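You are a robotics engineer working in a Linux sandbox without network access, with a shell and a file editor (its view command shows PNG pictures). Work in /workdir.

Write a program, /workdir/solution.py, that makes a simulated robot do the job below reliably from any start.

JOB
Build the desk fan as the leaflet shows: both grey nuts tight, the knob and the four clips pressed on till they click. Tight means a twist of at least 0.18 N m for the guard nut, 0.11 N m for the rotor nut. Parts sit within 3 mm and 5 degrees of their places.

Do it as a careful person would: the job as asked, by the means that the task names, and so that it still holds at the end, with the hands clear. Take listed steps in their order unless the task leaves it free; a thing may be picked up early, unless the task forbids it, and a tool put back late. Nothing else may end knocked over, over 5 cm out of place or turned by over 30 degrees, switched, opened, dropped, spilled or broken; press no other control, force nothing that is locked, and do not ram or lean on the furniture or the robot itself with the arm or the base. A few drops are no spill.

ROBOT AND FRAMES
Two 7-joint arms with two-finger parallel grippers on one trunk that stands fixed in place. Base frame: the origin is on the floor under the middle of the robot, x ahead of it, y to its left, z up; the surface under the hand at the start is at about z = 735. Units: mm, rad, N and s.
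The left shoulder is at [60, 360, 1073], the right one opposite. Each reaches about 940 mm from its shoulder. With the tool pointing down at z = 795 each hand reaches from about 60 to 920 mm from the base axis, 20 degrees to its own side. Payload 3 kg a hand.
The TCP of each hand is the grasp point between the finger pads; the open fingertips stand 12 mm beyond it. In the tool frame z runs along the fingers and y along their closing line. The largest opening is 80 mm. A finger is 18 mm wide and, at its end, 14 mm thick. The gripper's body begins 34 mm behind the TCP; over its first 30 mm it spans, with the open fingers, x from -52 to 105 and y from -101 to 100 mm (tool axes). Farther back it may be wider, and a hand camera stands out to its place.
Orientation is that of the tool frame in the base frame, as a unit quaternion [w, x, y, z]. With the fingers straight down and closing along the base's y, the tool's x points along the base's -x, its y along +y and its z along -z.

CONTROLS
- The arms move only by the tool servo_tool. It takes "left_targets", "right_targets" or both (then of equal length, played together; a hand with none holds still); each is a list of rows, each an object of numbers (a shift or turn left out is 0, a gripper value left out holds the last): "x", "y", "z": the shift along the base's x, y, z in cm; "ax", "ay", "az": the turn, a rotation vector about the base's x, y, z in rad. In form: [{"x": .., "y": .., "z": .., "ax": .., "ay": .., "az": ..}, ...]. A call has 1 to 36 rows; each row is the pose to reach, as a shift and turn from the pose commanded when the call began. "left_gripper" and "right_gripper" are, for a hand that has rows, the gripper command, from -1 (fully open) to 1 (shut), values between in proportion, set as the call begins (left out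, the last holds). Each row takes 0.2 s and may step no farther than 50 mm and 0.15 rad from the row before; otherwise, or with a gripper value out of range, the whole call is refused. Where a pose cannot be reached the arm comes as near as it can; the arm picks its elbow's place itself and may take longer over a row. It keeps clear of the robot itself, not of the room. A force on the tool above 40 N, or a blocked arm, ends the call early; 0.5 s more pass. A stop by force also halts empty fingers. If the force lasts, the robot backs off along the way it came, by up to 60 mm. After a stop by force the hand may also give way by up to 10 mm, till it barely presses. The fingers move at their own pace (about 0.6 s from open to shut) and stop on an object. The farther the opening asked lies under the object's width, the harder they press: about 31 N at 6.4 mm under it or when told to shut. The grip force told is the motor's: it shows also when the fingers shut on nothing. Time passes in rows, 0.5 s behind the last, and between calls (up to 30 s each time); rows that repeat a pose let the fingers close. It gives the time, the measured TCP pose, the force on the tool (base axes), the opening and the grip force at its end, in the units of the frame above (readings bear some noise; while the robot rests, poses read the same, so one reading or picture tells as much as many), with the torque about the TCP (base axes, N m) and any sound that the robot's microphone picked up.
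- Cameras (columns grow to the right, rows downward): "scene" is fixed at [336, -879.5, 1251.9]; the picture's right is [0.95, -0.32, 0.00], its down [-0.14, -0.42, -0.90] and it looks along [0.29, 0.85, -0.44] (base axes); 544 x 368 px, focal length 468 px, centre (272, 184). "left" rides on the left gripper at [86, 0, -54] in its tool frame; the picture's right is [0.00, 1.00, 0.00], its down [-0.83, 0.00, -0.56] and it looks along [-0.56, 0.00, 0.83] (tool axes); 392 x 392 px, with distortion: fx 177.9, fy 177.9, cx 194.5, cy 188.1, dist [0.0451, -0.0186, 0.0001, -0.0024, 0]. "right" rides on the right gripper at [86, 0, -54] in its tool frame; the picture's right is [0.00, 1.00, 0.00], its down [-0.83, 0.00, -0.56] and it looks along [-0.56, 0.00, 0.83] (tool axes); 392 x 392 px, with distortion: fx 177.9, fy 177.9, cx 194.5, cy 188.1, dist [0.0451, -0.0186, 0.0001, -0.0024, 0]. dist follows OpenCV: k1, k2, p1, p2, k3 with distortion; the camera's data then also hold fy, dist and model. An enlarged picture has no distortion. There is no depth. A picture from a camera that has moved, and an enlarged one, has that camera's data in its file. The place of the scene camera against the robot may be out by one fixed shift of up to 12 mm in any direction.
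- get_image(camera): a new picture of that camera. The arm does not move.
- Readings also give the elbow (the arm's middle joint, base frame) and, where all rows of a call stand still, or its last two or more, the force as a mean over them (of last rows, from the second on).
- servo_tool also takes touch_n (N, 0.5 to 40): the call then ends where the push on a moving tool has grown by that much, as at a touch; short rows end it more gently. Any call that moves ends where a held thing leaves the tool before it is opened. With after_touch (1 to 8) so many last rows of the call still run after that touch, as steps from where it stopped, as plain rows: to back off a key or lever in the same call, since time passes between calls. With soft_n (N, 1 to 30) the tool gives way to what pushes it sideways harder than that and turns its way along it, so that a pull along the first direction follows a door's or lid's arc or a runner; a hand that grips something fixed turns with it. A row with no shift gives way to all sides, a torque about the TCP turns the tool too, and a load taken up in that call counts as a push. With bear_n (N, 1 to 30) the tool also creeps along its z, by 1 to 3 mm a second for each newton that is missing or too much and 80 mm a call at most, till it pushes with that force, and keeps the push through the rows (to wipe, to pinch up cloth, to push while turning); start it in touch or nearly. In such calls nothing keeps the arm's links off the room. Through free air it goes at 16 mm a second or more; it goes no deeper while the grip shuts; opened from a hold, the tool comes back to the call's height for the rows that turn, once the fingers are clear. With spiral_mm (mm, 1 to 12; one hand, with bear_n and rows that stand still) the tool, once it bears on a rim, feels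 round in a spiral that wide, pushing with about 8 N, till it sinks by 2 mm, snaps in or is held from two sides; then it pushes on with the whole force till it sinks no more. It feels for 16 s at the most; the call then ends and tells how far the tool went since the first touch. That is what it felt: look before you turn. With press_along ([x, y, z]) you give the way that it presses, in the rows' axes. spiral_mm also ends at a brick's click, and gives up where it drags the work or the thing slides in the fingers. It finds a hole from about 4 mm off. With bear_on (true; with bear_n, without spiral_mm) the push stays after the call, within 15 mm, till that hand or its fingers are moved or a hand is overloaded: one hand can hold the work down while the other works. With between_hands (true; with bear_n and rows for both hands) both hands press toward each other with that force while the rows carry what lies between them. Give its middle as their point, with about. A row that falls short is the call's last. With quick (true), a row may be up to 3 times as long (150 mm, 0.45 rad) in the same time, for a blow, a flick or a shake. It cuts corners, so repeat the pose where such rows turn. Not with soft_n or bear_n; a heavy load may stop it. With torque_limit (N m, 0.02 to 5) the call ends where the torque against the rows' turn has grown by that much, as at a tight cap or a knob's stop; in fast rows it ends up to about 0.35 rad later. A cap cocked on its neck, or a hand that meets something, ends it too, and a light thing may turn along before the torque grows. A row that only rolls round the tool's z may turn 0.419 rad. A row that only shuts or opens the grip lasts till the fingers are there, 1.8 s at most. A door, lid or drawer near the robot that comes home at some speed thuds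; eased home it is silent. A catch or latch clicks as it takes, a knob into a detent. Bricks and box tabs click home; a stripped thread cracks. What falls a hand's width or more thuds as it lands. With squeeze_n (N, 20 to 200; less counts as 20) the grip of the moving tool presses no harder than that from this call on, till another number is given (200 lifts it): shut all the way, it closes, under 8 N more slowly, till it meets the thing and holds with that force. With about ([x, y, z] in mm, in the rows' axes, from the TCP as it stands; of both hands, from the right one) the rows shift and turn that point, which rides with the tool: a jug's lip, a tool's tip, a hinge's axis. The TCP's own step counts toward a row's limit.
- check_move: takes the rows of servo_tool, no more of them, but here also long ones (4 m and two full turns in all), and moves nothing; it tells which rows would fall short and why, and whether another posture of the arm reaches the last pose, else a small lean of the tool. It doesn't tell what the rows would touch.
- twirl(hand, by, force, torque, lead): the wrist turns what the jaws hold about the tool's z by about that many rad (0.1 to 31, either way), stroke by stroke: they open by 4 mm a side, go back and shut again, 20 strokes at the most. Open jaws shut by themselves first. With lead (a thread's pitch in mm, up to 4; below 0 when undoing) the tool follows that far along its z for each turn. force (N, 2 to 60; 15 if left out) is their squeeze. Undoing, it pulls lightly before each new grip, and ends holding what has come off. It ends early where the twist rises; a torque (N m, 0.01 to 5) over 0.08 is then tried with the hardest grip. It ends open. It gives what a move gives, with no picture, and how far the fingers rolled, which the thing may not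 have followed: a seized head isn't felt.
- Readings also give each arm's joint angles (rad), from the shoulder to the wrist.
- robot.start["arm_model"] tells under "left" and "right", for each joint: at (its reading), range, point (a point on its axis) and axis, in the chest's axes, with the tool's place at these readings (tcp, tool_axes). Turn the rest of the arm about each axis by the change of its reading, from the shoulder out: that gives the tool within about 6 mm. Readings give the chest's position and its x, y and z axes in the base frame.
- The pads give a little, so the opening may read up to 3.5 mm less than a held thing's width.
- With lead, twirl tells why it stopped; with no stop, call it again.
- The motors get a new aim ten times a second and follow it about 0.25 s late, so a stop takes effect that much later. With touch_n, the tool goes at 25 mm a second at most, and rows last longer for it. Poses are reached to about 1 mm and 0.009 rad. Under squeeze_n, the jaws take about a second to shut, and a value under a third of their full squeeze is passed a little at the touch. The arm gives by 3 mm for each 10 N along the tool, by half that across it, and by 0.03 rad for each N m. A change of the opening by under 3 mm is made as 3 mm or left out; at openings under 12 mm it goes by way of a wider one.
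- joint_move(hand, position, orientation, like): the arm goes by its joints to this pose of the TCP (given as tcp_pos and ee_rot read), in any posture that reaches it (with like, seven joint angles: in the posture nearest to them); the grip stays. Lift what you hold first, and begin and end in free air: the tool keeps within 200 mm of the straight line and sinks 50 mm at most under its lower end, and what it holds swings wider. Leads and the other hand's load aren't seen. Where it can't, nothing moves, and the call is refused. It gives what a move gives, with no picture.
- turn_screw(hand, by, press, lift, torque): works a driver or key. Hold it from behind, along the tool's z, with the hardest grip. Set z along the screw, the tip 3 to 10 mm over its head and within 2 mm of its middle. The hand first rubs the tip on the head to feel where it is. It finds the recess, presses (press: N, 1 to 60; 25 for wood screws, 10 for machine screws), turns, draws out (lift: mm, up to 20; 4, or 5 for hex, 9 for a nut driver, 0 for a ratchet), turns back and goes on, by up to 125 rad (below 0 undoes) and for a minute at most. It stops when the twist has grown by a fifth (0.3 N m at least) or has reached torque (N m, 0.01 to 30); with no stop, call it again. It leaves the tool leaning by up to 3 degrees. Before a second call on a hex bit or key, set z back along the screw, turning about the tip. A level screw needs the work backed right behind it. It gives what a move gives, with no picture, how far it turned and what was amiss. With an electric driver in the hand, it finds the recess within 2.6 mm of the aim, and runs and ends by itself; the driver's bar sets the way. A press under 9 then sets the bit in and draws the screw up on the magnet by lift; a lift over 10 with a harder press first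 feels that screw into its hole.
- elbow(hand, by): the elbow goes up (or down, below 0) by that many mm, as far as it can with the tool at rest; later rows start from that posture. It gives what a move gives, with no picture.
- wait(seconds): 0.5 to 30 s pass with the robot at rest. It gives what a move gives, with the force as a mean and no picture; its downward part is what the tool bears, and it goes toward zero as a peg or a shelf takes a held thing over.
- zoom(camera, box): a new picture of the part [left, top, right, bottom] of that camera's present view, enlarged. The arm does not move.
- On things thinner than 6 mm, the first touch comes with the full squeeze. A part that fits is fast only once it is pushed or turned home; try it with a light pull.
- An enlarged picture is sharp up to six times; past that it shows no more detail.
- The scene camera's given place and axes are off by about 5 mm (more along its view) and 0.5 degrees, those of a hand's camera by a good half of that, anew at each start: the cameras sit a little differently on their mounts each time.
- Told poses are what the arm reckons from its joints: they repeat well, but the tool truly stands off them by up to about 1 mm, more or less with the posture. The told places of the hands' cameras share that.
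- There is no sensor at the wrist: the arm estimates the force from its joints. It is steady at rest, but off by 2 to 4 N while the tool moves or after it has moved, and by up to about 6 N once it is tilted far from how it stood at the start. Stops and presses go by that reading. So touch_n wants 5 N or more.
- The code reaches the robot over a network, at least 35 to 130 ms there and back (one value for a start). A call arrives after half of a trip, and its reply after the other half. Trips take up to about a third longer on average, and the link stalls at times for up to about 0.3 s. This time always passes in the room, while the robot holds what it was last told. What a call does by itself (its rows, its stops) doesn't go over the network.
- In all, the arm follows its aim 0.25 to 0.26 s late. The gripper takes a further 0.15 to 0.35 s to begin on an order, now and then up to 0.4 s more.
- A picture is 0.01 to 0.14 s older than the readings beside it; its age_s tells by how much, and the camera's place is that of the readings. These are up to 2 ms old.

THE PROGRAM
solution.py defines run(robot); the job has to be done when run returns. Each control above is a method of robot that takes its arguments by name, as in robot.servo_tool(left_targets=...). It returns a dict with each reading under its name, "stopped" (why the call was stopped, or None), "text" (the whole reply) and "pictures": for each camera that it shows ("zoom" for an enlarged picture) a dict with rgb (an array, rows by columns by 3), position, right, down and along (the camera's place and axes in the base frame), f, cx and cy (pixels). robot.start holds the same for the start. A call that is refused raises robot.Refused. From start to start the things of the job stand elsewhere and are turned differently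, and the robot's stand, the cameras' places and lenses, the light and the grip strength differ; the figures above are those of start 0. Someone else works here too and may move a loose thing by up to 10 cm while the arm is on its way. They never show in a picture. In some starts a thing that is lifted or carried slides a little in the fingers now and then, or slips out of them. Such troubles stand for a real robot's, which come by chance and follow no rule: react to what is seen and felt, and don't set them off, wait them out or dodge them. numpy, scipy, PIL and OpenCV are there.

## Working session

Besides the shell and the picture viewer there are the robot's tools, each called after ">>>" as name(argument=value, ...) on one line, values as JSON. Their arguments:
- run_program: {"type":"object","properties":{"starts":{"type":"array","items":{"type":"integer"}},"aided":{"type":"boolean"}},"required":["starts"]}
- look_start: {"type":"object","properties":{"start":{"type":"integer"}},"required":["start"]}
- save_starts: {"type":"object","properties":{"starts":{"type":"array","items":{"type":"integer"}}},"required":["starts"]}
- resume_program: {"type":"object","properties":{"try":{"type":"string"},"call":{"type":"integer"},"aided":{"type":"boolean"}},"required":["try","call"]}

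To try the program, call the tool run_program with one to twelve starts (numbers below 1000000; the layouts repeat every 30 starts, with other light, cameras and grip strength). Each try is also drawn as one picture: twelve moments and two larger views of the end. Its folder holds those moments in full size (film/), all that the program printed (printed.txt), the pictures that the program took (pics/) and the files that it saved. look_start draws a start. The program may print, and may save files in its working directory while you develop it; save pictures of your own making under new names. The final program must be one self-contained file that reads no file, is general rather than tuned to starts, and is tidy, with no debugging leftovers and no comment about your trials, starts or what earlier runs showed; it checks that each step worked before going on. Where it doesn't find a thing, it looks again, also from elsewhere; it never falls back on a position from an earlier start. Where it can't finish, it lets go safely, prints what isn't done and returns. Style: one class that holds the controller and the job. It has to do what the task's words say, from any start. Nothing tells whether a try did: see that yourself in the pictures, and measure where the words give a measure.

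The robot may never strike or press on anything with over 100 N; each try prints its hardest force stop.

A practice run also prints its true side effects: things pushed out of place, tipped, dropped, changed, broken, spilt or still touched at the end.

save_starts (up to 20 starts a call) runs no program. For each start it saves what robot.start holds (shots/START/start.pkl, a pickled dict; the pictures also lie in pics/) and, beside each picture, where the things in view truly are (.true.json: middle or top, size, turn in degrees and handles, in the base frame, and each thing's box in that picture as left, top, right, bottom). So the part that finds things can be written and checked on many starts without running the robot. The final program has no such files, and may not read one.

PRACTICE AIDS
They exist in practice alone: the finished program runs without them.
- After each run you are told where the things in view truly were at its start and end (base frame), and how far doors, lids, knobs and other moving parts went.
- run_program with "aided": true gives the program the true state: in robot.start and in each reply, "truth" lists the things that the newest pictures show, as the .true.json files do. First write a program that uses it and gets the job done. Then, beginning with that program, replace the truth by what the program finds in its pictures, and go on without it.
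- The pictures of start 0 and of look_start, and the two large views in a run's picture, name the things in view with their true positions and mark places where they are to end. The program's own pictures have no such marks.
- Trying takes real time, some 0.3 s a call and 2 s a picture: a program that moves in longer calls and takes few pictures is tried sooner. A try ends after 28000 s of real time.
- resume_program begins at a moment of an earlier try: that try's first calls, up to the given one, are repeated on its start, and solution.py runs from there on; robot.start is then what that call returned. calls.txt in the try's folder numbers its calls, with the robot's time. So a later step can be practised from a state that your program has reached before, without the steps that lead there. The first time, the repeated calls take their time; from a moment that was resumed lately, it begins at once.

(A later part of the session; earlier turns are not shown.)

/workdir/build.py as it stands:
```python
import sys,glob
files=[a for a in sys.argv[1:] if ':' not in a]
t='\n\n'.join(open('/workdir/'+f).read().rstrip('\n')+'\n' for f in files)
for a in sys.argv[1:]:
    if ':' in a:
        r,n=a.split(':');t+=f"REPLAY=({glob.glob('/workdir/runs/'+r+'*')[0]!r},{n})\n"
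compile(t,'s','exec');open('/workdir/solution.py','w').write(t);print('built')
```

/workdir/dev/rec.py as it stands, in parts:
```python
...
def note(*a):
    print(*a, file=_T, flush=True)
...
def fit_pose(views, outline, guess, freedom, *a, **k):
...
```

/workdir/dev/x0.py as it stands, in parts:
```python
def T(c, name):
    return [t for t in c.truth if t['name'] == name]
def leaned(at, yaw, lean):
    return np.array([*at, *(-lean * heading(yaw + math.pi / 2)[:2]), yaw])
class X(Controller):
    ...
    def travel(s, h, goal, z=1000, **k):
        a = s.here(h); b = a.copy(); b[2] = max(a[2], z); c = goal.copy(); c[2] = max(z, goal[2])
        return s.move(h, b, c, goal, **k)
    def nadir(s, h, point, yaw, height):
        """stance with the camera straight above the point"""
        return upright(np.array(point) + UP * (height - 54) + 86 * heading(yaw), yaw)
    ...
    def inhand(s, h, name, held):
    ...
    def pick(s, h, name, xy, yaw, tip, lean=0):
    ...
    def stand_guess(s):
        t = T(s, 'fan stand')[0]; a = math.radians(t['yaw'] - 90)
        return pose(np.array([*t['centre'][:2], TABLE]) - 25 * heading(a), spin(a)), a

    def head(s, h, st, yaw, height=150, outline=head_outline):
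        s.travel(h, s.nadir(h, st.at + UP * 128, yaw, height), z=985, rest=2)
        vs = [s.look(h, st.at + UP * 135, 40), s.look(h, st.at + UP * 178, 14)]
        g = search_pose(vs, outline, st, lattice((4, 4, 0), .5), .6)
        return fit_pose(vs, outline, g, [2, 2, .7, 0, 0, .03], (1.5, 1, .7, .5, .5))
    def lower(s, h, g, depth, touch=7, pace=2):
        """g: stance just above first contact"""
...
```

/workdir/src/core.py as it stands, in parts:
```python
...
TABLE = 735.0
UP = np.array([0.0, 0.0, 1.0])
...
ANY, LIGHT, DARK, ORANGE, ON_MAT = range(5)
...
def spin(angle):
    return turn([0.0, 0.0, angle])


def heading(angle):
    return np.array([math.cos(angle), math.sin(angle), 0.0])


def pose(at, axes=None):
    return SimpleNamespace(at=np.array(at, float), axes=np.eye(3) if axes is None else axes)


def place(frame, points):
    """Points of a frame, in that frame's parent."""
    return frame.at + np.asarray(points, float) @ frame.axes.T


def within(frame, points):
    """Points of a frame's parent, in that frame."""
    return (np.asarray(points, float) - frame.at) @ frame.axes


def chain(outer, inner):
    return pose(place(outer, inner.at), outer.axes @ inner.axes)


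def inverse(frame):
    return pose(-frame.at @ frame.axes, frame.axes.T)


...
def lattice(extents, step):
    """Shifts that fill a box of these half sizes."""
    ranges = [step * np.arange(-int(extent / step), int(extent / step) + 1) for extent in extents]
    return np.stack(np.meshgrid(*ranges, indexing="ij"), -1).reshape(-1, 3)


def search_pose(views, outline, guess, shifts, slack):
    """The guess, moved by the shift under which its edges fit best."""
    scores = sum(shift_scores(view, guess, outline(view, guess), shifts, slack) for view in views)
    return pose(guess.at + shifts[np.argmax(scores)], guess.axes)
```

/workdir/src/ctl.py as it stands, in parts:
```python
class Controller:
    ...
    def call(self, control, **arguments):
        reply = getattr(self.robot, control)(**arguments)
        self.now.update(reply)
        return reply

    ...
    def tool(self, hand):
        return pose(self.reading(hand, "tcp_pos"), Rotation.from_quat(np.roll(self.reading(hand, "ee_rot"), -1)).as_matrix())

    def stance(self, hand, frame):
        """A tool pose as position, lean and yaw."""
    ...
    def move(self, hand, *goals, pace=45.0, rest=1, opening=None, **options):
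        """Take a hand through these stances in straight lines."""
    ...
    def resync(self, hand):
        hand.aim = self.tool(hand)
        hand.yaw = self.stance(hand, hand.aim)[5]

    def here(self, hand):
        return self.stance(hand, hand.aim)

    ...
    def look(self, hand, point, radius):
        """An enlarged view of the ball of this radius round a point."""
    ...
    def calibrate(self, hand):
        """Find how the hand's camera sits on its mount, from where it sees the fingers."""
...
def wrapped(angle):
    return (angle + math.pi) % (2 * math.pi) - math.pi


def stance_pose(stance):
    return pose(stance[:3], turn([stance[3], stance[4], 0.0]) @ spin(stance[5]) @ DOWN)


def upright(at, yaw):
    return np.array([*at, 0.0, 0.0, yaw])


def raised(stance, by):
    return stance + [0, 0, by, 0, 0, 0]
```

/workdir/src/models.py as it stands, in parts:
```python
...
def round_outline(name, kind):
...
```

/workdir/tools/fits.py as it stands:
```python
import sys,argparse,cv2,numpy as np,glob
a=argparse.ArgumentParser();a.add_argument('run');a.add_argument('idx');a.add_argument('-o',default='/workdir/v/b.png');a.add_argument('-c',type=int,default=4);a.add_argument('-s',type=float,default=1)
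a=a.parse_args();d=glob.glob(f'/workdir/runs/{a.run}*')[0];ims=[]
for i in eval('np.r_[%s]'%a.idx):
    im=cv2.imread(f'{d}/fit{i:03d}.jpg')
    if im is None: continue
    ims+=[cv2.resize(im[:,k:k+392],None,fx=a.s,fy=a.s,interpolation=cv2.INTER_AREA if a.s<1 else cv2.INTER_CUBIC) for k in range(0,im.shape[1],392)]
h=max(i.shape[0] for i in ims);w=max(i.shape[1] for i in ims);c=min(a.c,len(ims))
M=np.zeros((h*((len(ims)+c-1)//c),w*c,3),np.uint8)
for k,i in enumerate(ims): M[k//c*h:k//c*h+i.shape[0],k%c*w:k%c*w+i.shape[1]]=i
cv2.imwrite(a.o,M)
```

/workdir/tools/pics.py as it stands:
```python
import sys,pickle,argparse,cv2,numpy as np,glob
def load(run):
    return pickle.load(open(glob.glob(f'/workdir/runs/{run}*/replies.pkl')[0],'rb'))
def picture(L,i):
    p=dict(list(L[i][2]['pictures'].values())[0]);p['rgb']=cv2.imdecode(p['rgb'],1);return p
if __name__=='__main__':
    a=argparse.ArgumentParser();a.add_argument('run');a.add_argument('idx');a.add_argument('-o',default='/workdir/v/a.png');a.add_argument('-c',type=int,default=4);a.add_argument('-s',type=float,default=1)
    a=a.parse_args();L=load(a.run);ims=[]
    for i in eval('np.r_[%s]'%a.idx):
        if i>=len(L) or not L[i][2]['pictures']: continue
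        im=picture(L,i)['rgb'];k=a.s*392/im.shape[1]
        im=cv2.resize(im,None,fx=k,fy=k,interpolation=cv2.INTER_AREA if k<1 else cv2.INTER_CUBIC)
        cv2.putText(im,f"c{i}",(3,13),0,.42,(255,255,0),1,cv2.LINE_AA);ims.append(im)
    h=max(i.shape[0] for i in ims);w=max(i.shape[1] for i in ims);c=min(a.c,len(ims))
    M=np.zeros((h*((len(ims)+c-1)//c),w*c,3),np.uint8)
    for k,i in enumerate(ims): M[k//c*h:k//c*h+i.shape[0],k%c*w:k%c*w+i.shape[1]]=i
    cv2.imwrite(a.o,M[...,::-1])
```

```bash
cd /workdir
cat >> dev/x0.py <<'EOF'
    def tr(s, *names):
        note('   TRUTH', [(t['name'], t['centre'], t['yaw'], t['tilt']) for t in s.now.get('truth', []) if t['name'] in names])
    def roll(s, h, by, pace=.4, **k):
        n = math.ceil(abs(by) / pace)
        return s.call('servo_tool', **{h.name + '_targets': [dict(az=by * (i + 1) / n) for i in range(n)]}, **k)
def ang(f): return math.atan2(f.axes[1, 0], f.axes[0, 0])
def over(point, yaw, held, lean=0):
    return leaned(np.array(point) - stance_pose(leaned([0, 0, 0], yaw, lean)).axes @ held.at, yaw, lean)
EOF
cat > dev/x3.py <<'EOF'
def part1(robot):
    s = X(robot); R, L = s.hands['right'], s.hands['left']
    note(s.calibrate(R), R.mount.at)
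    s.move(R, upright([420, -430, 1040], 0))
    note(s.calibrate(L), L.mount.at)
    st, a = s.stand_guess()
    t = T(s, 'bowl guard')[0]; b = math.radians(t['yaw'])
    bw = pose([*t['centre'][:2], TABLE], spin(b))
    yaw = wrapped(b - math.pi / 2)
    s.travel(L, s.nadir(L, bw.at, yaw, 250), opening=26)
    vs = [s.look(L, bw.at + UP * 20, 120), s.look(L, bw.at, 45)]
    bw = search_pose(vs, bowl_outline, bw, lattice((8, 8, 0), 1), 1)
    bw = fit_pose(vs, bowl_outline, bw, [3, 3, .5, 0, 0, .05], (3, 2, 1.2, .8, .6))
    yaw = wrapped(ang(bw) - math.pi / 2 + math.pi / 16)
    g = upright(bw.at + UP * 37 + 82.2 * heading(yaw + math.pi / 2), yaw)
    s.move(L, raised(g, 60), rest=0)
    s.move(L, g, pace=10, rest=2, touch_n=10)
    held = chain(inverse(s.tool(L)), bw)
    s.move(L, opening=0, rest=5)
    def check(held):
        g = chain(s.tool(L), held)
        vs = [s.look(L, g.at + UP * 20, 120), s.look(L, g.at, 45)]
        f = fit_pose(vs, bowl_outline, chain(vs[0].tool, held), [2, 2, 1.5, .02, .02, .05], (3, 2, 1.2, .8, .6))
        s.tr('bowl guard')
        return chain(inverse(vs[0].tool), f)
    s.move(L, raised(g, 40), pace=20, rest=2)
    held = check(held)
    st = s.head(L, st, yaw + .3, 170)
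    k = round(wrapped(ang(chain(s.tool(L), held)) - ang(st)) / (math.pi / 2))
    def goal(z): return s.stance(L, chain(pose(st.at + UP * z, st.axes @ spin(k * math.pi / 2)), inverse(held)))
    s.move(L, goal(192), rest=1)
    held = check(held)
    s.move(L, goal(145), pace=10, touch_n=8)
    held = check(held)
    g = s.lower(L, goal(131), 9, pace=1)
    note('   BOWL bottom', chain(s.tool(L), held).at - st.at)
    check(held)
    s.move(L, opening=22, rest=4)
    s.move(L, raised(s.here(L), 70))
    s.look(L, st.at + UP * 130, 45); s.tr('bowl guard')
    s.travel(L, upright([420, 430, 1040], 0))
    # guard nut
    held = s.pick(R, 'guard nut', T(s, 'guard nut')[0]['centre'], 0, 6)
    st = s.head(R, st, 0.3)
    s.move(R, over(st.at + UP * 192, .3, held), rest=1)
    s.move(R, over(st.at + UP * 165, 3.3, held), pace=10, rest=1) if False else None
    s.inhand(R, 'guard nut', held)
    g = s.lower(R, over(st.at + UP * 143, .3, held), 12, pace=1)
    note('   NUT bottom', chain(s.tool(R), held).at - st.at)
    s.look(R, st.at + UP * 140, 45); s.tr('guard nut')
    return s, R, L, st, held
def run(robot):
    s, R, L, st, held = part1(robot)
    for k in range(2):
        s.roll(R, -1, bear_n=6, torque_limit=.2)
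        s.look(R, st.at + UP * 140, 45); s.tr('guard nut', 'fan stand')
EOF
python build.py src/core.py src/models.py src/ctl.py dev/x0.py dev/x3.py dev/rec.py
```

```text
built
```

>>> run_program(starts=[0], aided=true)

```text
start 0: the program ran to its end; ended at 57 s after 60 calls; force stops 0; side effects: fan nut is still touched; picture: runs/013_start0/film.png
truly, at the start (base frame, mm): fan stand middle [539.0, -105.0, 826.0], turned -73.0 degrees; bowl guard middle [483.0, 82.0, 760.0], turned 89.0 degrees; shaft spacer middle [699.0, -83.0, 739.0], turned -29.0 degrees; fan rotor middle [729.0, 125.0, 746.0], turned -78.0 degrees; domed guard middle [505.0, -319.0, 758.0], turned 63.0 degrees; speed knob middle [764.0, -32.0, 743.0], turned 39.0 degrees; guard nut middle [688.0, -374.0, 741.0], turned 177.0 degrees; rotor nut middle [752.0, -335.0, 743.0], turned 126.0 degrees; guard clip middle [784.0, -221.0, 744.0], turned -161.0 degrees; guard clip middle [760.0, -106.0, 744.0], turned -167.0 degrees; guard clip middle [659.0, -147.0, 744.0], turned 16.0 degrees; guard clip middle [721.0, -448.0, 744.0], turned -110.0 degrees; suitcase wheel middle [550.0, -499.0, 741.0], turned -90.0 degrees; suitcase wheel middle [636.0, -499.0, 741.0], turned -90.0 degrees; suitcase wheel middle [550.0, -585.0, 741.0], turned -90.0 degrees; suitcase wheel middle [636.0, -585.0, 741.0], turned -90.0 degrees
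truly, at the end (base frame, mm): fan stand middle [539.0, -105.0, 826.0], turned -73.0 degrees; bowl guard middle [473.0, 130.0, 760.0], turned 90.0 degrees; shaft spacer middle [699.0, -83.0, 739.0], turned -29.0 degrees; fan rotor middle [729.0, 125.0, 746.0], turned -78.0 degrees; domed guard middle [505.0, -319.0, 758.0], turned 63.0 degrees; speed knob middle [764.0, -32.0, 743.0], turned 39.0 degrees; guard nut middle [563.0, -97.0, 876.0], turned 79.0 degrees; rotor nut middle [752.0, -335.0, 743.0], turned 126.0 degrees; guard clip middle [784.0, -221.0, 744.0], turned -161.0 degrees; guard clip middle [760.0, -106.0, 744.0], turned -167.0 degrees; guard clip middle [659.0, -147.0, 744.0], turned 16.0 degrees; guard clip middle [721.0, -448.0, 744.0], turned -110.0 degrees; folded teal t-shirt middle [508.0, 470.0, 766.0], turned -89.0 degrees; folded grey t-shirt middle [500.0, 462.0, 745.0], turned -91.0 degrees; brush tray middle [307.0, 465.0, 744.0], turned -90.0 degrees; desk fan leaflet middle [934.0, -165.0, 868.0], turned -90.0 degrees
```

```bash
cd /workdir && grep -v " zoom " runs/013_start0/trace.txt | tail -n +12 | cut -c1-350; tail -8 runs/013_start0/calls.txt | cut -c1-200
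```

```text
c17 t=14.4 servo_tool l n=5 {'left_gripper': 1.0} move<part1<run | [468.5, 163.5, 771.7] F [0.2, -0.1, 0.4] M [0.0, -0.12, 0.08] w 1.9 31.1  | 
c18 t=15.8 servo_tool l n=4  move<part1<run | [468.3, 163.6, 812.0] F [-0.7, -2.1, 1.3] M [0.31, -0.14, 0.19] w 1.9 30.9  | 
  fit003 check at [483.25  82.63 774.27] moved [ 0.18 -0.26 -1.01] turn(deg) [ 0.59  0.08 -0.09] support 0.88
   TRUTH [('bowl guard', [483.0, 82.0, 799.0], 89.0, 1)]
c21 t=17.3 servo_tool l n=14  move<travel<head | [467.9, 163.9, 945.5] F [-0.9, -0.6, 0.3] M [0.07, 0.0, 0.0] w 0.0 23.9 | STOP stopped in row 4 (left hand): the held thing left the tool; the commanded pose is now the measured one | 
  fit004 head at [ 558.91 -101.69  735.  ] moved [0. 0. 0.] turn(deg) [0. 0. 0.] support 0.00
c24 t=19.2 servo_tool l n=6  move<part1<run | [519.5, -29.6, 963.7] F [-1.5, -0.1, -0.4] M [0.08, -0.1, 0.01] w 0.0 24.5  | 
  fit005 check at [ 559.37 -103.24  927.4 ] moved [ 0.25 -1.07 -0.07] turn(deg) [-0.24  0.6  -0.22] support 0.21
   TRUTH [('bowl guard', [473.0, 130.0, 760.0], 90.0, 0)]
c27 t=22.1 servo_tool l n=6 {'touch_n': 8} move<part1<run | [518.1, -28.5, 916.2] F [-0.9, -1.4, 1.3] M [0.07, -0.02, 0.04] w 0.0 24.0  | 
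  fit006 check at [ 559.39 -102.31  881.  ] moved [ 0.82 -0.2   1.02] turn(deg) [-0.34 -0.13  0.14] support 0.22
   TRUTH [('bowl guard', [473.0, 130.0, 760.0], 90.0, 0)]
c30 t=23.1 servo_tool l n=1  move<lower<part1 | [518.0, -28.1, 912.1] F [-0.3, -0.2, 0.4] M [0.0, 0.04, 0.02] w 0.0 23.9  | 
c31 t=24.6 servo_tool l n=5  move<lower<part1 | [518.1, -28.2, 901.9] F [-0.7, 1.0, 2.2] M [-0.04, -0.01, 0.03] w 0.0 24.1  | 
   lag [ 0.36 -0.39  0.  ]
c32 t=27.4 servo_tool l n=11 {'touch_n': 7} move<lower<part1 | [517.3, -28.0, 893.5] F [0.4, -0.9, 1.8] M [0.09, 0.23, 0.17] w 0.0 23.8  | 
   BOWL bottom [ -0.6   -0.33 122.41]
  fit007 check at [559.67 -99.21 856.93] moved [ 1.2   2.31 -0.35] turn(deg) [0.32 1.12 2.9 ] support 0.34
   TRUTH [('bowl guard', [473.0, 130.0, 760.0], 90.0, 0)]
c35 t=29.3 servo_tool l n=4 {'left_gripper': 0.44999999999999996} move<part1<run | [517.3, -28.1, 893.1] F [0.9, -1.0, 1.2] M [0.13, 0.24, 0.09] w 22.1 0.1  | 
c36 t=30.5 servo_tool l n=3  move<part1<run | [517.2, -27.7, 963.5] F [-0.9, -1.3, 0.8] M [0.25, -0.18, -0.01] w 22.1 0.0  | 
   TRUTH [('bowl guard', [473.0, 130.0, 760.0], 90.0, 0)]
c38 t=33.8 servo_tool l n=13  move<travel<part1 | [420.0, 429.7, 1039.7] F [-0.6, -1.0, -0.2] M [0.18, -0.05, 0.13] w 22.1 0.0  | 
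c39 t=37.1 servo_tool r n=14 {'right_gripper': -0.8350000000000002} move<travel<spot | [749.4, -373.4, 810.8] F [-3.7, 0.6, -0.2] M [-0.04, -0.39, 0.0] w 73.0 0.0  | 
c41 t=38.5 servo_tool r n=3  move<spot<pick | [688.4, -373.3, 790.1] F [-1.6, 0.7, 1.7] M [0.02, -0.23, -0.18] w 73.0 0.2  | 
  fit008 spot at [ 688.68 -373.84  734.07] moved [ 0.68  0.16 -0.93] turn(deg) [ 0.  0. -0.] support 0.82
c43 t=40.2 servo_tool r n=5  move<pick<part1 | [689.1, -373.8, 752.1] F [-1.7, -0.1, 1.7] M [0.04, -0.37, 0.05] w 73.0 0.0  | 
c44 t=42.4 servo_tool r n=5 {'right_gripper': 1.0} move<pick<part1 | [689.1, -373.8, 752.2] F [-1.7, 0.1, 1.6] M [0.02, -0.38, 0.05] w 48.6 31.2  | 
  fit009 inhand at [ 689.49 -373.73  733.78] moved [0.68 0.03 0.  ] turn(deg) [ 0.04 -0.94  0.  ] support 0.77
  in hand [-0.27  0.03 18.03] was [ 0.42  0.   18.03] axis [  0.94  -0.04 -57.29]
c46 t=43.6 servo_tool r n=3  move<pick<part1 | [688.5, -373.1, 792.0] F [-2.6, 1.7, 1.2] M [-0.23, -0.49, 0.03] w 48.6 30.5  | 
  fit010 inhand at [ 689.17 -373.35  773.53] moved [0.92 0.05 0.  ] turn(deg) [-0.13 -0.43  0.  ] support 0.82
  in hand [-0.51  0.05 18.02] was [ 0.42  0.   18.03] axis [  0.43   0.13 -57.29]
c48 t=47.3 servo_tool r n=15  move<travel<head | [641.5, -75.0, 958.9] F [-2.2, 1.7, 1.0] M [-0.34, -0.53, 0.09] w 48.6 30.8  | 
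  fit011 head at [562.39 -97.42 734.83] moved [-0.02  0.27 -0.17] turn(deg) [-0.    0.    0.09] support 0.88
c51 t=48.8 servo_tool r n=3  move<part1<run | [562.9, -96.9, 944.9] F [-1.0, 1.5, 0.8] M [-0.28, -0.24, -0.1] w 48.6 31.1  | 
  fit012 inhand at [563.37 -96.9  926.52] moved [0.82 0.33 0.  ] turn(deg) [ 0.05 -0.15 -0.  ] support 0.74
  in hand [-0.46  0.07 18.02] was [ 0.42  0.   18.03] axis [  0.15  -0.   -57.3 ]
c53 t=49.7 servo_tool r n=1  move<lower<part1 | [562.9, -96.6, 906.4] F [-2.2, 0.2, 2.4] M [0.07, -0.25, 0.04] w 48.6 31.0  | 
c54 t=51.2 servo_tool r n=5  move<lower<part1 | [563.2, -96.7, 895.5] F [-1.0, 0.9, 1.0] M [-0.1, -0.21, 0.08] w 48.6 31.0  | 
   lag [0.42 0.6  0.  ]
c55 t=54.4 servo_tool r n=14 {'touch_n': 7} move<lower<part1 | [563.6, -97.2, 888.7] F [-3.2, 0.1, 1.0] M [-0.12, -0.55, 0.01] w 48.6 31.9 | STOP stopped in row 13 (right hand): touch | 
   NUT bottom [  0.78   0.09 135.85]
   TRUTH [('guard nut', [563.0, -97.0, 877.0], -166.0, 0)]
c57 t=55.7 servo_tool r n=3 {'bear_n': 6, 'torque_limit': 0.2} roll<run<run | [563.2, -97.8, 888.4] F [-0.9, -0.8, 6.3] M [-0.22, -0.26, 0.03] w 48.6 31.5  | 
   TRUTH [('fan stand', [539.0, -105.0, 826.0], -73.0, 0), ('guard nut', [563.0, -97.0, 877.0], 136.0, 0)]
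c59 t=57.1 servo_tool r n=3 {'bear_n': 6, 'torque_limit': 0.2} roll<run<run | [562.6, -98.1, 888.2] F [-4.9, -0.2, 4.2] M [-0.12, -0.33, 0.16] w 48.6 30.9  | 
   TRUTH [('fan stand', [539.0, -105.0, 826.0], -73.0, 0), ('guard nut', [563.0, -97.0, 876.0], 79.0, 0)]
cpu 0.9 calls 60 t 57.1
53 49.7 s servo_tool
54 51.2 s servo_tool
55 54.4 s servo_tool
56 54.5 s zoom
57 55.7 s servo_tool
58 55.9 s zoom
59 57.1 s servo_tool
60 57.2 s zoom
```

```bash
cd /workdir && cat > dev/x2.py <<'EOF'
def run(robot):
    s = X(robot); R, L = s.hands['right'], s.hands['left']
    s.move(R, upright([420, -430, 1040], 0))
    note(s.calibrate(L), L.mount.at)
    def check(g):
        vs = [s.look(L, g.at + UP * 20, 120)]
        return fit_pose(vs, bowl_outline, g, [3, 3, 3, .05, .05, .1], (6, 4, 3, 2, 1.2, .8, .6))
    for mode, z in (('rim', 37), ('rim', 37), ('rim', 35), ('tab', 33), ('tab', 33), ('rim', 37), ('rim', 33)):
        s.call('get_image', camera='scene')
        t = [t for t in s.now['truth'] if t['name'] == 'bowl guard'][0]
        bw = pose([*t['centre'][:2], TABLE], spin(math.radians(t['yaw'])))
        s.travel(L, s.nadir(L, bw.at, 0, 250), opening=26 if mode == 'rim' else 36, z=900)
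        vs = [s.look(L, bw.at + UP * 20, 120)]
        bw = fit_pose(vs, bowl_outline, bw, [3, 3, .5, 0, 0, .05], (3, 2, 1.2, .8, .6))
        b = wrapped(4 * ang(bw)) / 4
        yaw = b + math.pi / 16 if mode == 'rim' else b - math.pi / 4
        g = upright(bw.at + UP * z + (82.2 * heading(yaw + math.pi / 2) if mode == 'rim' else 97.5 * heading(yaw)), yaw)
        s.move(L, raised(g, 40), rest=0)
        s.move(L, g, pace=15, rest=2)
        held = chain(inverse(s.tool(L)), bw)
        s.move(L, opening=0, rest=5)
        note('   MODE', mode, z, s.now['left_width'], s.now['left_force'])
        for goals in ([raised(g, 40)], [raised(g, 210)], [raised(g, 210) + [0, 150, 0, 0, 0, .6], raised(g, 210), raised(g, 20)]):
            r = s.move(L, *goals, rest=2)
            if r['stopped']: break
            check(chain(s.tool(L), held))
        else:
            s.move(L, g, pace=10)
        s.move(L, opening=30, rest=4)
        s.travel(L, upright([450, 300, 950], 0), z=900)
EOF
python build.py src/core.py src/models.py src/ctl.py dev/x0.py dev/x2.py dev/rec.py
```

```text
built
```

>>> run_program(starts=[0], aided=true)

```text
start 0: the program ran to its end; ended at 143 s after 111 calls; force stops 0; side effects: none; picture: runs/014_start0/film.png
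truly, at the start (base frame, mm): fan stand middle [539.0, -105.0, 826.0], turned -73.0 degrees; bowl guard middle [483.0, 82.0, 760.0], turned 89.0 degrees; shaft spacer middle [699.0, -83.0, 739.0], turned -29.0 degrees; fan rotor middle [729.0, 125.0, 746.0], turned -78.0 degrees; domed guard middle [505.0, -319.0, 758.0], turned 63.0 degrees; speed knob middle [764.0, -32.0, 743.0], turned 39.0 degrees; guard nut middle [688.0, -374.0, 741.0], turned 177.0 degrees; rotor nut middle [752.0, -335.0, 743.0], turned 126.0 degrees; guard clip middle [784.0, -221.0, 744.0], turned -161.0 degrees; guard clip middle [760.0, -106.0, 744.0], turned -167.0 degrees; guard clip middle [659.0, -147.0, 744.0], turned 16.0 degrees; guard clip middle [721.0, -448.0, 744.0], turned -110.0 degrees; suitcase wheel middle [550.0, -499.0, 741.0], turned -90.0 degrees; suitcase wheel middle [636.0, -499.0, 741.0], turned -90.0 degrees; suitcase wheel middle [550.0, -585.0, 741.0], turned -90.0 degrees; suitcase wheel middle [636.0, -585.0, 741.0], turned -90.0 degrees
truly, at the end (base frame, mm): fan stand middle [539.0, -105.0, 826.0], turned -73.0 degrees; bowl guard middle [460.0, 141.0, 760.0], turned 89.0 degrees; shaft spacer middle [699.0, -83.0, 739.0], turned -29.0 degrees; fan rotor middle [729.0, 125.0, 746.0], turned -78.0 degrees; domed guard middle [505.0, -319.0, 758.0], turned 63.0 degrees; speed knob middle [764.0, -32.0, 743.0], turned 39.0 degrees; guard nut middle [688.0, -374.0, 741.0], turned 177.0 degrees; rotor nut middle [752.0, -335.0, 743.0], turned 126.0 degrees; guard clip middle [784.0, -221.0, 744.0], turned -161.0 degrees; guard clip middle [760.0, -106.0, 744.0], turned -167.0 degrees; guard clip middle [659.0, -147.0, 744.0], turned 16.0 degrees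; guard clip middle [721.0, -448.0, 744.0], turned -110.0 degrees; folded teal t-shirt middle [508.0, 470.0, 766.0], turned -89.0 degrees; folded grey t-shirt middle [500.0, 462.0, 745.0], turned -91.0 degrees; brush tray middle [307.0, 465.0, 744.0], turned -90.0 degrees; suitcase wheel middle [550.0, -499.0, 741.0], turned -90.0 degrees
```

```bash
cd /workdir && grep -E "MODE|check at|STOP|Error" runs/014_start0/trace.txt | cut -c1-220; tail -1 runs/014_start0/trace.txt
```

```text
   MODE rim 37 1.9 [-1.2, -1.7, 1.9]
  fit002 check at [483.23  82.22 773.07] moved [ 0.38  0.41 -1.38] turn(deg) [ 0.51 -0.17  0.09] support 0.87
  fit003 check at [483.42  82.62 943.07] moved [ 0.12  0.51 -1.02] turn(deg) [ 0.54 -0.11  0.07] support 0.81
  fit004 check at [483.19  82.25 752.67] moved [ 0.22  0.58 -1.58] turn(deg) [ 0.66 -0.    0.08] support 0.87
   MODE rim 37 1.9 [-1.2, -0.3, 1.6]
  fit006 check at [483.62  81.96 773.98] moved [ 1.13 -0.2  -1.08] turn(deg) [ 0.57 -0.05  0.22] support 0.87
  fit007 check at [483.2   81.79 943.7 ] moved [ 0.8  -0.26 -1.27] turn(deg) [0.63 0.01 0.3 ] support 0.78
  fit008 check at [483.65  82.11 753.76] moved [ 0.91  0.05 -1.39] turn(deg) [0.77 0.   0.32] support 0.88
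   MODE rim 35 2.9 [-0.8, -1.8, 1.8]
  fit010 check at [483.92  82.07 771.81] moved [ 0.84  0.12 -2.92] turn(deg) [ 1.41 -0.18  0.15] support 0.86
  fit011 check at [483.73  82.55 942.16] moved [ 0.72 -0.07 -3.37] turn(deg) [ 1.25 -0.13  0.3 ] support 0.78
  fit012 check at [483.99  81.81 751.52] moved [ 0.42 -0.02 -3.67] turn(deg) [ 1.16 -0.07  0.26] support 0.88
   MODE tab 33 0.0 [-0.7, -0.9, -0.1]
  fit014 check at [484.49  80.49 774.62] moved [ 0.62 -0.55  0.08] turn(deg) [0.68 0.81 1.18] support 0.27
  fit015 check at [482.64  82.11 944.04] moved [-0.63  1.27 -0.89] turn(deg) [-0.5   0.3  -1.75] support 0.29
  fit016 check at [482.25  79.54 755.4 ] moved [-1.52 -0.89  0.72] turn(deg) [0.59 1.   2.27] support 0.27
   MODE tab 33 15.4 [-0.7, 0.7, 0.6]
  fit018 check at [459.4  141.91 775.19] moved [ 0.32 -0.52 -0.14] turn(deg) [-0.17 -0.24  0.19] support 0.88
  fit019 check at [459.38 142.62 944.8 ] moved [ 0.3  -0.5  -0.42] turn(deg) [ 2.27  2.62 -0.65] support 0.68
  fit020 check at [459.54 142.2  755.3 ] moved [ 0.33 -0.46 -0.15] turn(deg) [-0.34 -0.48  0.2 ] support 0.88
   MODE rim 37 1.9 [-1.2, -1.8, 0.4]
  fit022 check at [458.98 142.85 773.17] moved [ 0.54  0.2  -1.31] turn(deg) [0.59 0.07 0.03] support 0.85
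  fit023 check at [458.99 143.54 943.57] moved [ 0.21  0.73 -1.1 ] turn(deg) [0.79 0.13 0.13] support 0.76
  fit024 check at [459.27 142.96 753.14] moved [ 0.48  0.39 -1.96] turn(deg) [ 0.96 -0.01 -0.01] support 0.85
   MODE rim 33 4.2 [-2.5, -0.4, 2.3]
  fit026 check at [458.93 142.97 769.75] moved [ 0.69  0.74 -5.49] turn(deg) [0.69 0.15 0.3 ] support 0.81
  fit027 check at [458.61 143.27 940.5 ] moved [ 0.07  0.85 -5.34] turn(deg) [0.81 0.37 0.38] support 0.74
  fit028 check at [459.32 142.55 749.67] moved [ 0.66  0.6  -6.03] turn(deg) [0.95 0.21 0.23] support 0.87
cpu 1.2 calls 111 t 143.1
```

```bash
cd /workdir
python - <<'EOF'
s=open('/workdir/dev/x3.py').read()
s=s.replace("UP * 37 + 82.2","UP * 38 + 82.2")
s=s.replace('''    g = s.lower(L, goal(131), 9, pace=1)
''','''    for dx, dy, da in ((0, 0, 0), (1, 0, 0), (-1, 0, 0), (0, 1, 0), (0, -1, 0), (2, 0, 0), (-2, 0, 0), (0, 2, 0), (0, -2, 0), (0, 0, .04), (0, 0, -.04), (0, 0, 0)):
        def goal(z): return s.stance(L, chain(pose(place(st, [dx, dy, z]), st.axes @ spin(k * math.pi / 2 + da)), inverse(held)))
        s.move(L, goal(133), pace=4, rest=1)
        s.move(L, goal(124.5), pace=1.5, rest=3)
        f = chain(s.tool(L), held)
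        s.look(L, st.at + UP * 130, 45)
        note('   OFF', dx, dy, da, 'is', within(st, f.at), s.now['left_force'], s.now['left_width'], [(t['centre'], t['yaw'], t['tilt']) for t in s.now['truth'] if t['name'] in ('bowl guard', 'fan stand')])
        s.move(L, goal(133), pace=4, rest=0)
    g = s.lower(L, goal(131), 7, pace=1)
''')
open('/workdir/dev/x3.py','w').write(s)
EOF
python build.py src/core.py src/models.py src/ctl.py dev/x0.py dev/x3.py dev/rec.py
```

```text
built
```

>>> run_program(starts=[0], aided=true)

```text
start 0: the program ran to its end; ended at 114 s after 108 calls; force stops 0; side effects: fan nut is still touched; picture: runs/015_start0/film.png
truly, at the start (base frame, mm): fan stand middle [539.0, -105.0, 826.0], turned -73.0 degrees; bowl guard middle [483.0, 82.0, 760.0], turned 89.0 degrees; shaft spacer middle [699.0, -83.0, 739.0], turned -29.0 degrees; fan rotor middle [729.0, 125.0, 746.0], turned -78.0 degrees; domed guard middle [505.0, -319.0, 758.0], turned 63.0 degrees; speed knob middle [764.0, -32.0, 743.0], turned 39.0 degrees; guard nut middle [688.0, -374.0, 741.0], turned 177.0 degrees; rotor nut middle [752.0, -335.0, 743.0], turned 126.0 degrees; guard clip middle [784.0, -221.0, 744.0], turned -161.0 degrees; guard clip middle [760.0, -106.0, 744.0], turned -167.0 degrees; guard clip middle [659.0, -147.0, 744.0], turned 16.0 degrees; guard clip middle [721.0, -448.0, 744.0], turned -110.0 degrees; suitcase wheel middle [550.0, -499.0, 741.0], turned -90.0 degrees; suitcase wheel middle [636.0, -499.0, 741.0], turned -90.0 degrees; suitcase wheel middle [550.0, -585.0, 741.0], turned -90.0 degrees; suitcase wheel middle [636.0, -585.0, 741.0], turned -90.0 degrees
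truly, at the end (base frame, mm): fan stand middle [539.0, -105.0, 826.0], turned -73.0 degrees; bowl guard middle [563.0, -98.0, 885.0], turned 107.0 degrees; shaft spacer middle [699.0, -83.0, 739.0], turned -29.0 degrees; fan rotor middle [729.0, 125.0, 746.0], turned -78.0 degrees; domed guard middle [505.0, -319.0, 758.0], turned 63.0 degrees; speed knob middle [764.0, -32.0, 743.0], turned 39.0 degrees; guard nut middle [563.0, -98.0, 876.0], turned 79.0 degrees; rotor nut middle [752.0, -335.0, 743.0], turned 126.0 degrees; guard clip middle [784.0, -221.0, 744.0], turned -161.0 degrees; guard clip middle [760.0, -106.0, 744.0], turned -167.0 degrees; guard clip middle [659.0, -147.0, 744.0], turned 16.0 degrees; guard clip middle [721.0, -448.0, 744.0], turned -110.0 degrees; folded teal t-shirt middle [508.0, 470.0, 766.0], turned -89.0 degrees; folded grey t-shirt middle [500.0, 462.0, 745.0], turned -91.0 degrees; brush tray middle [307.0, 465.0, 744.0], turned -90.0 degrees; desk fan leaflet middle [934.0, -165.0, 868.0], turned -90.0 degrees
```

```bash
cd /workdir && grep -E "OFF|check at|STOP|Error|head at|BOWL|NUT" runs/015_start0/trace.txt | cut -c1-220; tail -9 runs/015_start0/trace.txt | cut -c1-250
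```

```text
  fit003 check at [483.19  82.97 774.07] moved [ 0.51  0.04 -1.42] turn(deg) [0.79 0.17 0.29] support 0.88
  fit004 head at [562.43 -97.33 735.34] moved [ 0.02 -0.14  0.34] turn(deg) [0.   0.   0.32] support 0.86
  fit005 check at [561.97 -96.97 926.41] moved [ 0.13  0.2  -0.56] turn(deg) [0.27 0.16 0.07] support 0.66
  fit006 check at [562.61 -96.83 880.07] moved [-0.11 -0.06 -0.14] turn(deg) [ 0.05  0.13 -0.08] support 0.75
   OFF 0 0 0 is [  0.15  -0.26 124.02] [-1.5, -1.5, 1.4] 1.9 [([539.0, -105.0, 826.0], -73.0, 0), ([562.0, -97.0, 885.0], 107.0, 0)]
   OFF 1 0 0 is [  1.    -0.37 125.18] [-1.1, 1.5, 2.6] 1.9 [([539.0, -105.0, 826.0], -73.0, 0), ([561.0, -97.0, 889.0], 107.0, 2)]
   OFF -1 0 0 is [ -0.5   -0.56 123.97] [-1.7, -0.3, -1.3] 1.9 [([539.0, -105.0, 826.0], -73.0, 0), ([563.0, -97.0, 885.0], 107.0, 0)]
   OFF 0 1 0 is [  0.33   1.17 125.5 ] [-1.6, 0.7, 3.2] 1.9 [([539.0, -105.0, 826.0], -73.0, 0), ([563.0, -98.0, 890.0], 107.0, 3)]
   OFF 0 -1 0 is [  0.39  -0.97 124.08] [-1.5, -1.3, 2.3] 1.9 [([539.0, -105.0, 826.0], -73.0, 0), ([562.0, -97.0, 885.0], 107.0, 1)]
   OFF 2 0 0 is [  2.39  -0.41 125.08] [-2.1, 1.5, 3.7] 1.9 [([539.0, -105.0, 826.0], -73.0, 0), ([560.0, -98.0, 889.0], 107.0, 2)]
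   OFF -2 0 0 is [ -1.76  -0.04 125.26] [-1.0, -0.8, 4.0] 1.9 [([539.0, -105.0, 826.0], -73.0, 0), ([564.0, -97.0, 890.0], 107.0, 3)]
   OFF 0 2 0 is [  0.17   1.5  125.8 ] [-2.6, 1.1, 4.4] 1.9 [([539.0, -105.0, 826.0], -73.0, 0), ([563.0, -99.0, 889.0], 107.0, 2)]
   OFF 0 -2 0 is [ -0.38  -2.14 125.14] [-1.1, -0.8, 1.2] 1.9 [([539.0, -105.0, 826.0], -73.0, 0), ([562.0, -95.0, 888.0], 107.0, 2)]
   OFF 0 0 0.04 is [  0.65   0.42 126.08] [-1.3, -0.9, 0.9] 1.9 [([539.0, -105.0, 826.0], -73.0, 0), ([562.0, -98.0, 889.0], 109.0, 3)]
   OFF 0 0 -0.04 is [  0.08  -0.47 125.24] [-1.0, 1.2, 2.1] 1.9 [([539.0, -105.0, 826.0], -73.0, 0), ([562.0, -97.0, 888.0], 105.0, 2)]
   OFF 0 0 0 is [  0.06  -0.06 124.08] [-1.2, 0.5, 0.6] 1.9 [([539.0, -105.0, 826.0], -73.0, 0), ([562.0, -98.0, 885.0], 107.0, 0)]
   BOWL bottom [  0.03   0.24 124.18]
  fit007 check at [562.47 -97.06 859.98] moved [ 0.03 -0.19  0.56] turn(deg) [-0.4  -0.14 -0.02] support 0.71
  fit011 head at [562.72 -97.32 734.65] moved [-0.21 -0.48 -0.69] turn(deg) [0.   0.   0.12] support 0.70
c103 t=111.5 servo_tool r n=14 {'touch_n': 7} move<lower<part1 | [562.8, -97.6, 888.5] F [-2.1, 1.3, 2.8] M [-0.08, -0.38, 0.12] w 48.6 31.0 | STOP stopped in row 13 (right hand): touch | 
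   NUT bottom [  0.26  -0.27 135.91]
c104 zoom right look<part1<run
   TRUTH [('guard nut', [563.0, -98.0, 877.0], -166.0, 0)]
c105 t=112.8 servo_tool r n=3 {'bear_n': 6, 'torque_limit': 0.2} roll<run<run | [562.8, -97.5, 888.3] F [-3.3, 0.3, 5.5] M [-0.06, -0.55, 0.17] w 48.6 30.7  | 
c106 zoom right look<run<run
   TRUTH [('fan stand', [539.0, -105.0, 826.0], -73.0, 0), ('guard nut', [563.0, -98.0, 877.0], 136.0, 0)]
c107 t=114.2 servo_tool r n=3 {'bear_n': 6, 'torque_limit': 0.2} roll<run<run | [562.9, -97.6, 888.2] F [-3.0, 3.9, 2.6] M [-0.23, -0.51, 0.13] w 48.6 30.7  | 
c108 zoom right look<run<run
   TRUTH [('fan stand', [539.0, -105.0, 826.0], -73.0, 0), ('guard nut', [563.0, -98.0, 876.0], 79.0, 0)]
cpu 1.3 calls 108 t 114.2
```

```bash
cd /workdir
cat > dev/x4.py <<'EOF'
def run(robot):
    s, R, L, st, held = part1(robot)
    note(robot.start['arm_model']['right'])
    def state(): 
        s.look(R, st.at + UP * 140, 45); s.tr('guard nut', 'fan stand'); note('   j7', s.now['right_joint angles'][6], 'z', s.now['right_tcp_pos'][2] - TABLE)
    for k in range(5):
        for j in range(2):
            r = s.roll(R, -2, pace=.2, bear_n=4, torque_limit=.2)
            state()
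            if r['stopped']: break
        if r['stopped']: break
        s.resync(R)
        s.move(R, opening=62, rest=3)
        s.roll(R, 2); s.roll(R, 2); s.resync(R)
        state()
        s.move(R, opening=0, rest=4)
    s.call('wait', seconds=1)
    for k in range(3):
        r = s.roll(R, -.3, pace=.03, torque_limit=.2); state()
EOF
python build.py src/core.py src/models.py src/ctl.py dev/x0.py dev/x3.py dev/x4.py dev/rec.py 015:104
```

```text
built
```

>>> resume_program(try="015_start0", call=104, aided=true)

```text
start 0: the program ran to its end; ended at 140 s after 20 calls; force stops 0; side effects: fan nut is still touched; picture: runs/016_start0/film.png
truly, at the start (base frame, mm): fan stand middle [539.0, -105.0, 826.0], turned -73.0 degrees; bowl guard middle [483.0, 82.0, 760.0], turned 89.0 degrees; shaft spacer middle [699.0, -83.0, 739.0], turned -29.0 degrees; fan rotor middle [729.0, 125.0, 746.0], turned -78.0 degrees; domed guard middle [505.0, -319.0, 758.0], turned 63.0 degrees; speed knob middle [764.0, -32.0, 743.0], turned 39.0 degrees; guard nut middle [688.0, -374.0, 741.0], turned 177.0 degrees; rotor nut middle [752.0, -335.0, 743.0], turned 126.0 degrees; guard clip middle [784.0, -221.0, 744.0], turned -161.0 degrees; guard clip middle [760.0, -106.0, 744.0], turned -167.0 degrees; guard clip middle [659.0, -147.0, 744.0], turned 16.0 degrees; guard clip middle [721.0, -448.0, 744.0], turned -110.0 degrees; suitcase wheel middle [550.0, -499.0, 741.0], turned -90.0 degrees; suitcase wheel middle [636.0, -499.0, 741.0], turned -90.0 degrees; suitcase wheel middle [550.0, -585.0, 741.0], turned -90.0 degrees; suitcase wheel middle [636.0, -585.0, 741.0], turned -90.0 degrees
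truly, at the end (base frame, mm): fan stand middle [540.0, -102.0, 826.0], turned -84.0 degrees; bowl guard middle [564.0, -99.0, 885.0], turned 96.0 degrees; shaft spacer middle [699.0, -83.0, 739.0], turned -29.0 degrees; fan rotor middle [729.0, 125.0, 746.0], turned -78.0 degrees; domed guard middle [505.0, -319.0, 758.0], turned 63.0 degrees; speed knob middle [764.0, -32.0, 743.0], turned 39.0 degrees; guard nut middle [565.0, -99.0, 876.0], turned -63.0 degrees; rotor nut middle [752.0, -335.0, 743.0], turned 126.0 degrees; guard clip middle [784.0, -221.0, 744.0], turned -161.0 degrees; guard clip middle [760.0, -106.0, 744.0], turned -167.0 degrees; guard clip middle [659.0, -147.0, 744.0], turned 16.0 degrees; guard clip middle [721.0, -448.0, 744.0], turned -110.0 degrees; folded teal t-shirt middle [508.0, 470.0, 766.0], turned -89.0 degrees; folded grey t-shirt middle [500.0, 462.0, 745.0], turned -91.0 degrees; brush tray middle [307.0, 465.0, 744.0], turned -90.0 degrees; desk fan leaflet middle [934.0, -165.0, 868.0], turned -90.0 degrees
```

```bash
cd /workdir && ls runs | tail -2; sed -n '/replay ends/,$p' runs/016*/trace.txt | grep -v " zoom " | cut -c1-330
```

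```text
015_start0
016_start0
---- replay ends with the next call ----
   TRUTH [('guard nut', [563.0, -98.0, 877.0], -166.0, 0)]
{'at': [-0.01239, -0.25307, 0.01222, 2.3534, 0.00349, 1.04144, -0.00209], 'range': [[-2.86234, 2.86234], [-1.72788, 1.72788], [-2.86234, 2.86234], [0.10472, 3.03687], [-2.86234, 2.86234], [-0.57596, 3.12414], [-3.64774, 2.07694]], 'point': [[60.0, -360.0, 0.0], [60.0, -360.0, 0.0], [-19.1, -359.0, 305.9], [60.8, -359.0, 326.6], 
c105 t=115.4 servo_tool r n=10 {'bear_n': 4, 'torque_limit': 0.2} roll<run<run | [562.8, -97.6, 887.9] F [-3.2, 1.7, 4.3] M [-0.02, -0.57, 0.05] w 48.6 31.0  | 
   TRUTH [('fan stand', [539.0, -105.0, 826.0], -73.0, 0), ('guard nut', [563.0, -98.0, 876.0], 79.0, 0)]
   j7 2.094 z 152.89999999999998
c107 t=117.7 servo_tool r n=10 {'bear_n': 4, 'torque_limit': 0.2} roll<run<run | [564.0, -96.8, 888.9] F [0.7, 1.4, 0.8] M [0.01, -0.38, 0.04] w 47.4 30.1  | right hand out of reach, approached as far as the arm can: row 4 (row 4: joint 7 at its end (1 is at the shoulder); short by 0.0 mm and 0.14 rad)
   TRUTH [('fan stand', [544.0, -97.0, 827.0], -80.0, 1), ('guard nut', [568.0, -92.0, 878.0], 30.0, 1)]
   j7 2.093 z 153.89999999999998
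c109 t=119.3 servo_tool r n=3 {'right_gripper': -0.55} move<run<run | [562.1, -97.0, 887.8] F [-1.5, 0.2, -0.1] M [0.07, -0.27, 0.17] w 62.4 0.1  | 
c110 t=120.9 servo_tool r n=5  roll<run<run | [562.0, -96.6, 887.5] F [-1.5, 1.8, 1.2] M [-0.27, -0.3, -0.13] w 62.4 0.0  | 
c111 t=122.5 servo_tool r n=5  roll<run<run | [562.3, -96.9, 888.1] F [0.1, -1.1, 0.1] M [-0.11, -0.33, 0.07] w 62.7 0.8  | 
   TRUTH [('fan stand', [545.0, -97.0, 826.0], -80.0, 0), ('guard nut', [570.0, -93.0, 877.0], 109.0, 0)]
   j7 -1.866 z 153.10000000000002
c113 t=125.0 servo_tool r n=4 {'right_gripper': 1.0} move<run<run | [564.2, -97.1, 889.8] F [5.7, 2.1, 2.9] M [-0.12, -0.35, 0.02] w 47.4 30.6  | 
c114 t=127.6 servo_tool r n=10 {'bear_n': 4, 'torque_limit': 0.2} roll<run<run | [563.0, -95.7, 886.9] F [-1.5, 3.4, 3.8] M [0.5, -0.37, -0.23] w 47.4 31.6  | 
   TRUTH [('fan stand', [542.0, -100.0, 826.0], -83.0, 0), ('guard nut', [566.0, -97.0, 876.0], -6.0, 0)]
   j7 0.113 z 151.89999999999998
c116 t=128.6 servo_tool r n=10 {'bear_n': 4, 'torque_limit': 0.2} roll<run<run | [562.8, -96.4, 886.9] F [-4.2, -2.2, 2.5] M [-0.09, -0.51, -0.02] w 47.4 31.3 | STOP stopped in row 2 (right hand): the torque grew by the amount asked; the commanded pose is now the measured one | 
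   TRUTH [('fan stand', [541.0, -101.0, 826.0], -83.0, 0), ('guard nut', [566.0, -98.0, 876.0], -12.0, 0)]
   j7 0.213 z 151.89999999999998
c118 t=130.2 wait r n=0 {'seconds': 1} run<run<<module> | [562.8, -96.4, 886.9] F [-2.7, -2.2, 1.7] M [-0.19, -0.44, -0.07] w 47.4 30.6  | 
c119 t=134.4 servo_tool r n=10 {'torque_limit': 0.2} roll<run<run | [563.4, -95.9, 886.8] F [-1.7, 0.6, 1.2] M [-0.05, -0.34, 0.05] w 47.4 31.8  | 
   TRUTH [('fan stand', [541.0, -101.0, 826.0], -83.0, 0), ('guard nut', [566.0, -98.0, 876.0], -29.0, 0)]
   j7 0.496 z 151.79999999999995
c121 t=137.0 servo_tool r n=10 {'torque_limit': 0.2} roll<run<run | [563.5, -95.4, 887.0] F [2.9, 2.5, 1.9] M [-0.18, -0.16, 0.15] w 47.4 31.0  | 
   TRUTH [('fan stand', [541.0, -101.0, 826.0], -83.0, 0), ('guard nut', [566.0, -98.0, 876.0], -46.0, 0)]
   j7 0.796 z 152.0
c123 t=140.1 servo_tool r n=10 {'torque_limit': 0.2} roll<run<run | [563.9, -95.9, 886.8] F [1.8, 1.2, 1.8] M [-0.24, -0.63, 0.04] w 47.4 30.9  | 
   TRUTH [('fan stand', [540.0, -102.0, 826.0], -84.0, 0), ('guard nut', [565.0, -99.0, 876.0], -63.0, 0)]
   j7 1.091 z 151.79999999999995
cpu 0.9 calls 124 t 140.1
```

```bash
cd /workdir && cat > dev/x4.py <<'EOF'
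def run(robot):
    s, R, L, st, held = part1(robot)
    nut = [chain(s.tool(R), held)]
    def state():
        v = s.look(R, nut[0].at + UP * 6, 36); s.tr('guard nut', 'fan stand')
        nut[0] = fit_pose([v], round_outline('guard nut', ANY), pose([*st.at[:2], nut[0].at[2]]), [.1, .1, 3, 0, 0, 0], (3, 2, 1.2, .8, .5))
        note('   j7', s.now['right_joint angles'][6], 'z', round(s.now['right_tcp_pos'][2] - TABLE, 1), 'NUT', round(nut[0].at[2] - TABLE, 2))
    for k in range(6):
        s.resync(R)
        s.move(R, opening=62, rest=3)
        back = s.now['right_joint angles'][6] + 3.3
        s.roll(R, back / 2); s.roll(R, back / 2); s.resync(R)
        g = s.here(R); g[:2] = st.at[:2]; g[2] = max(TABLE + 148.8, nut[0].at[2] + 15)
        s.move(R, g, rest=2)
        state()
        s.move(R, opening=0, rest=4)
        for j in range(2):
            r = s.roll(R, -2.55, pace=.2, bear_n=4, torque_limit=.2)
            state()
            if r['stopped']: break
        if r['stopped']: break
    s.call('wait', seconds=1)
    for k in range(2):
        r = s.roll(R, -.2, pace=.02, torque_limit=.2); state()
EOF
python build.py src/core.py src/models.py src/ctl.py dev/x0.py dev/x3.py dev/x4.py dev/rec.py 015:104
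```

```text
built
```

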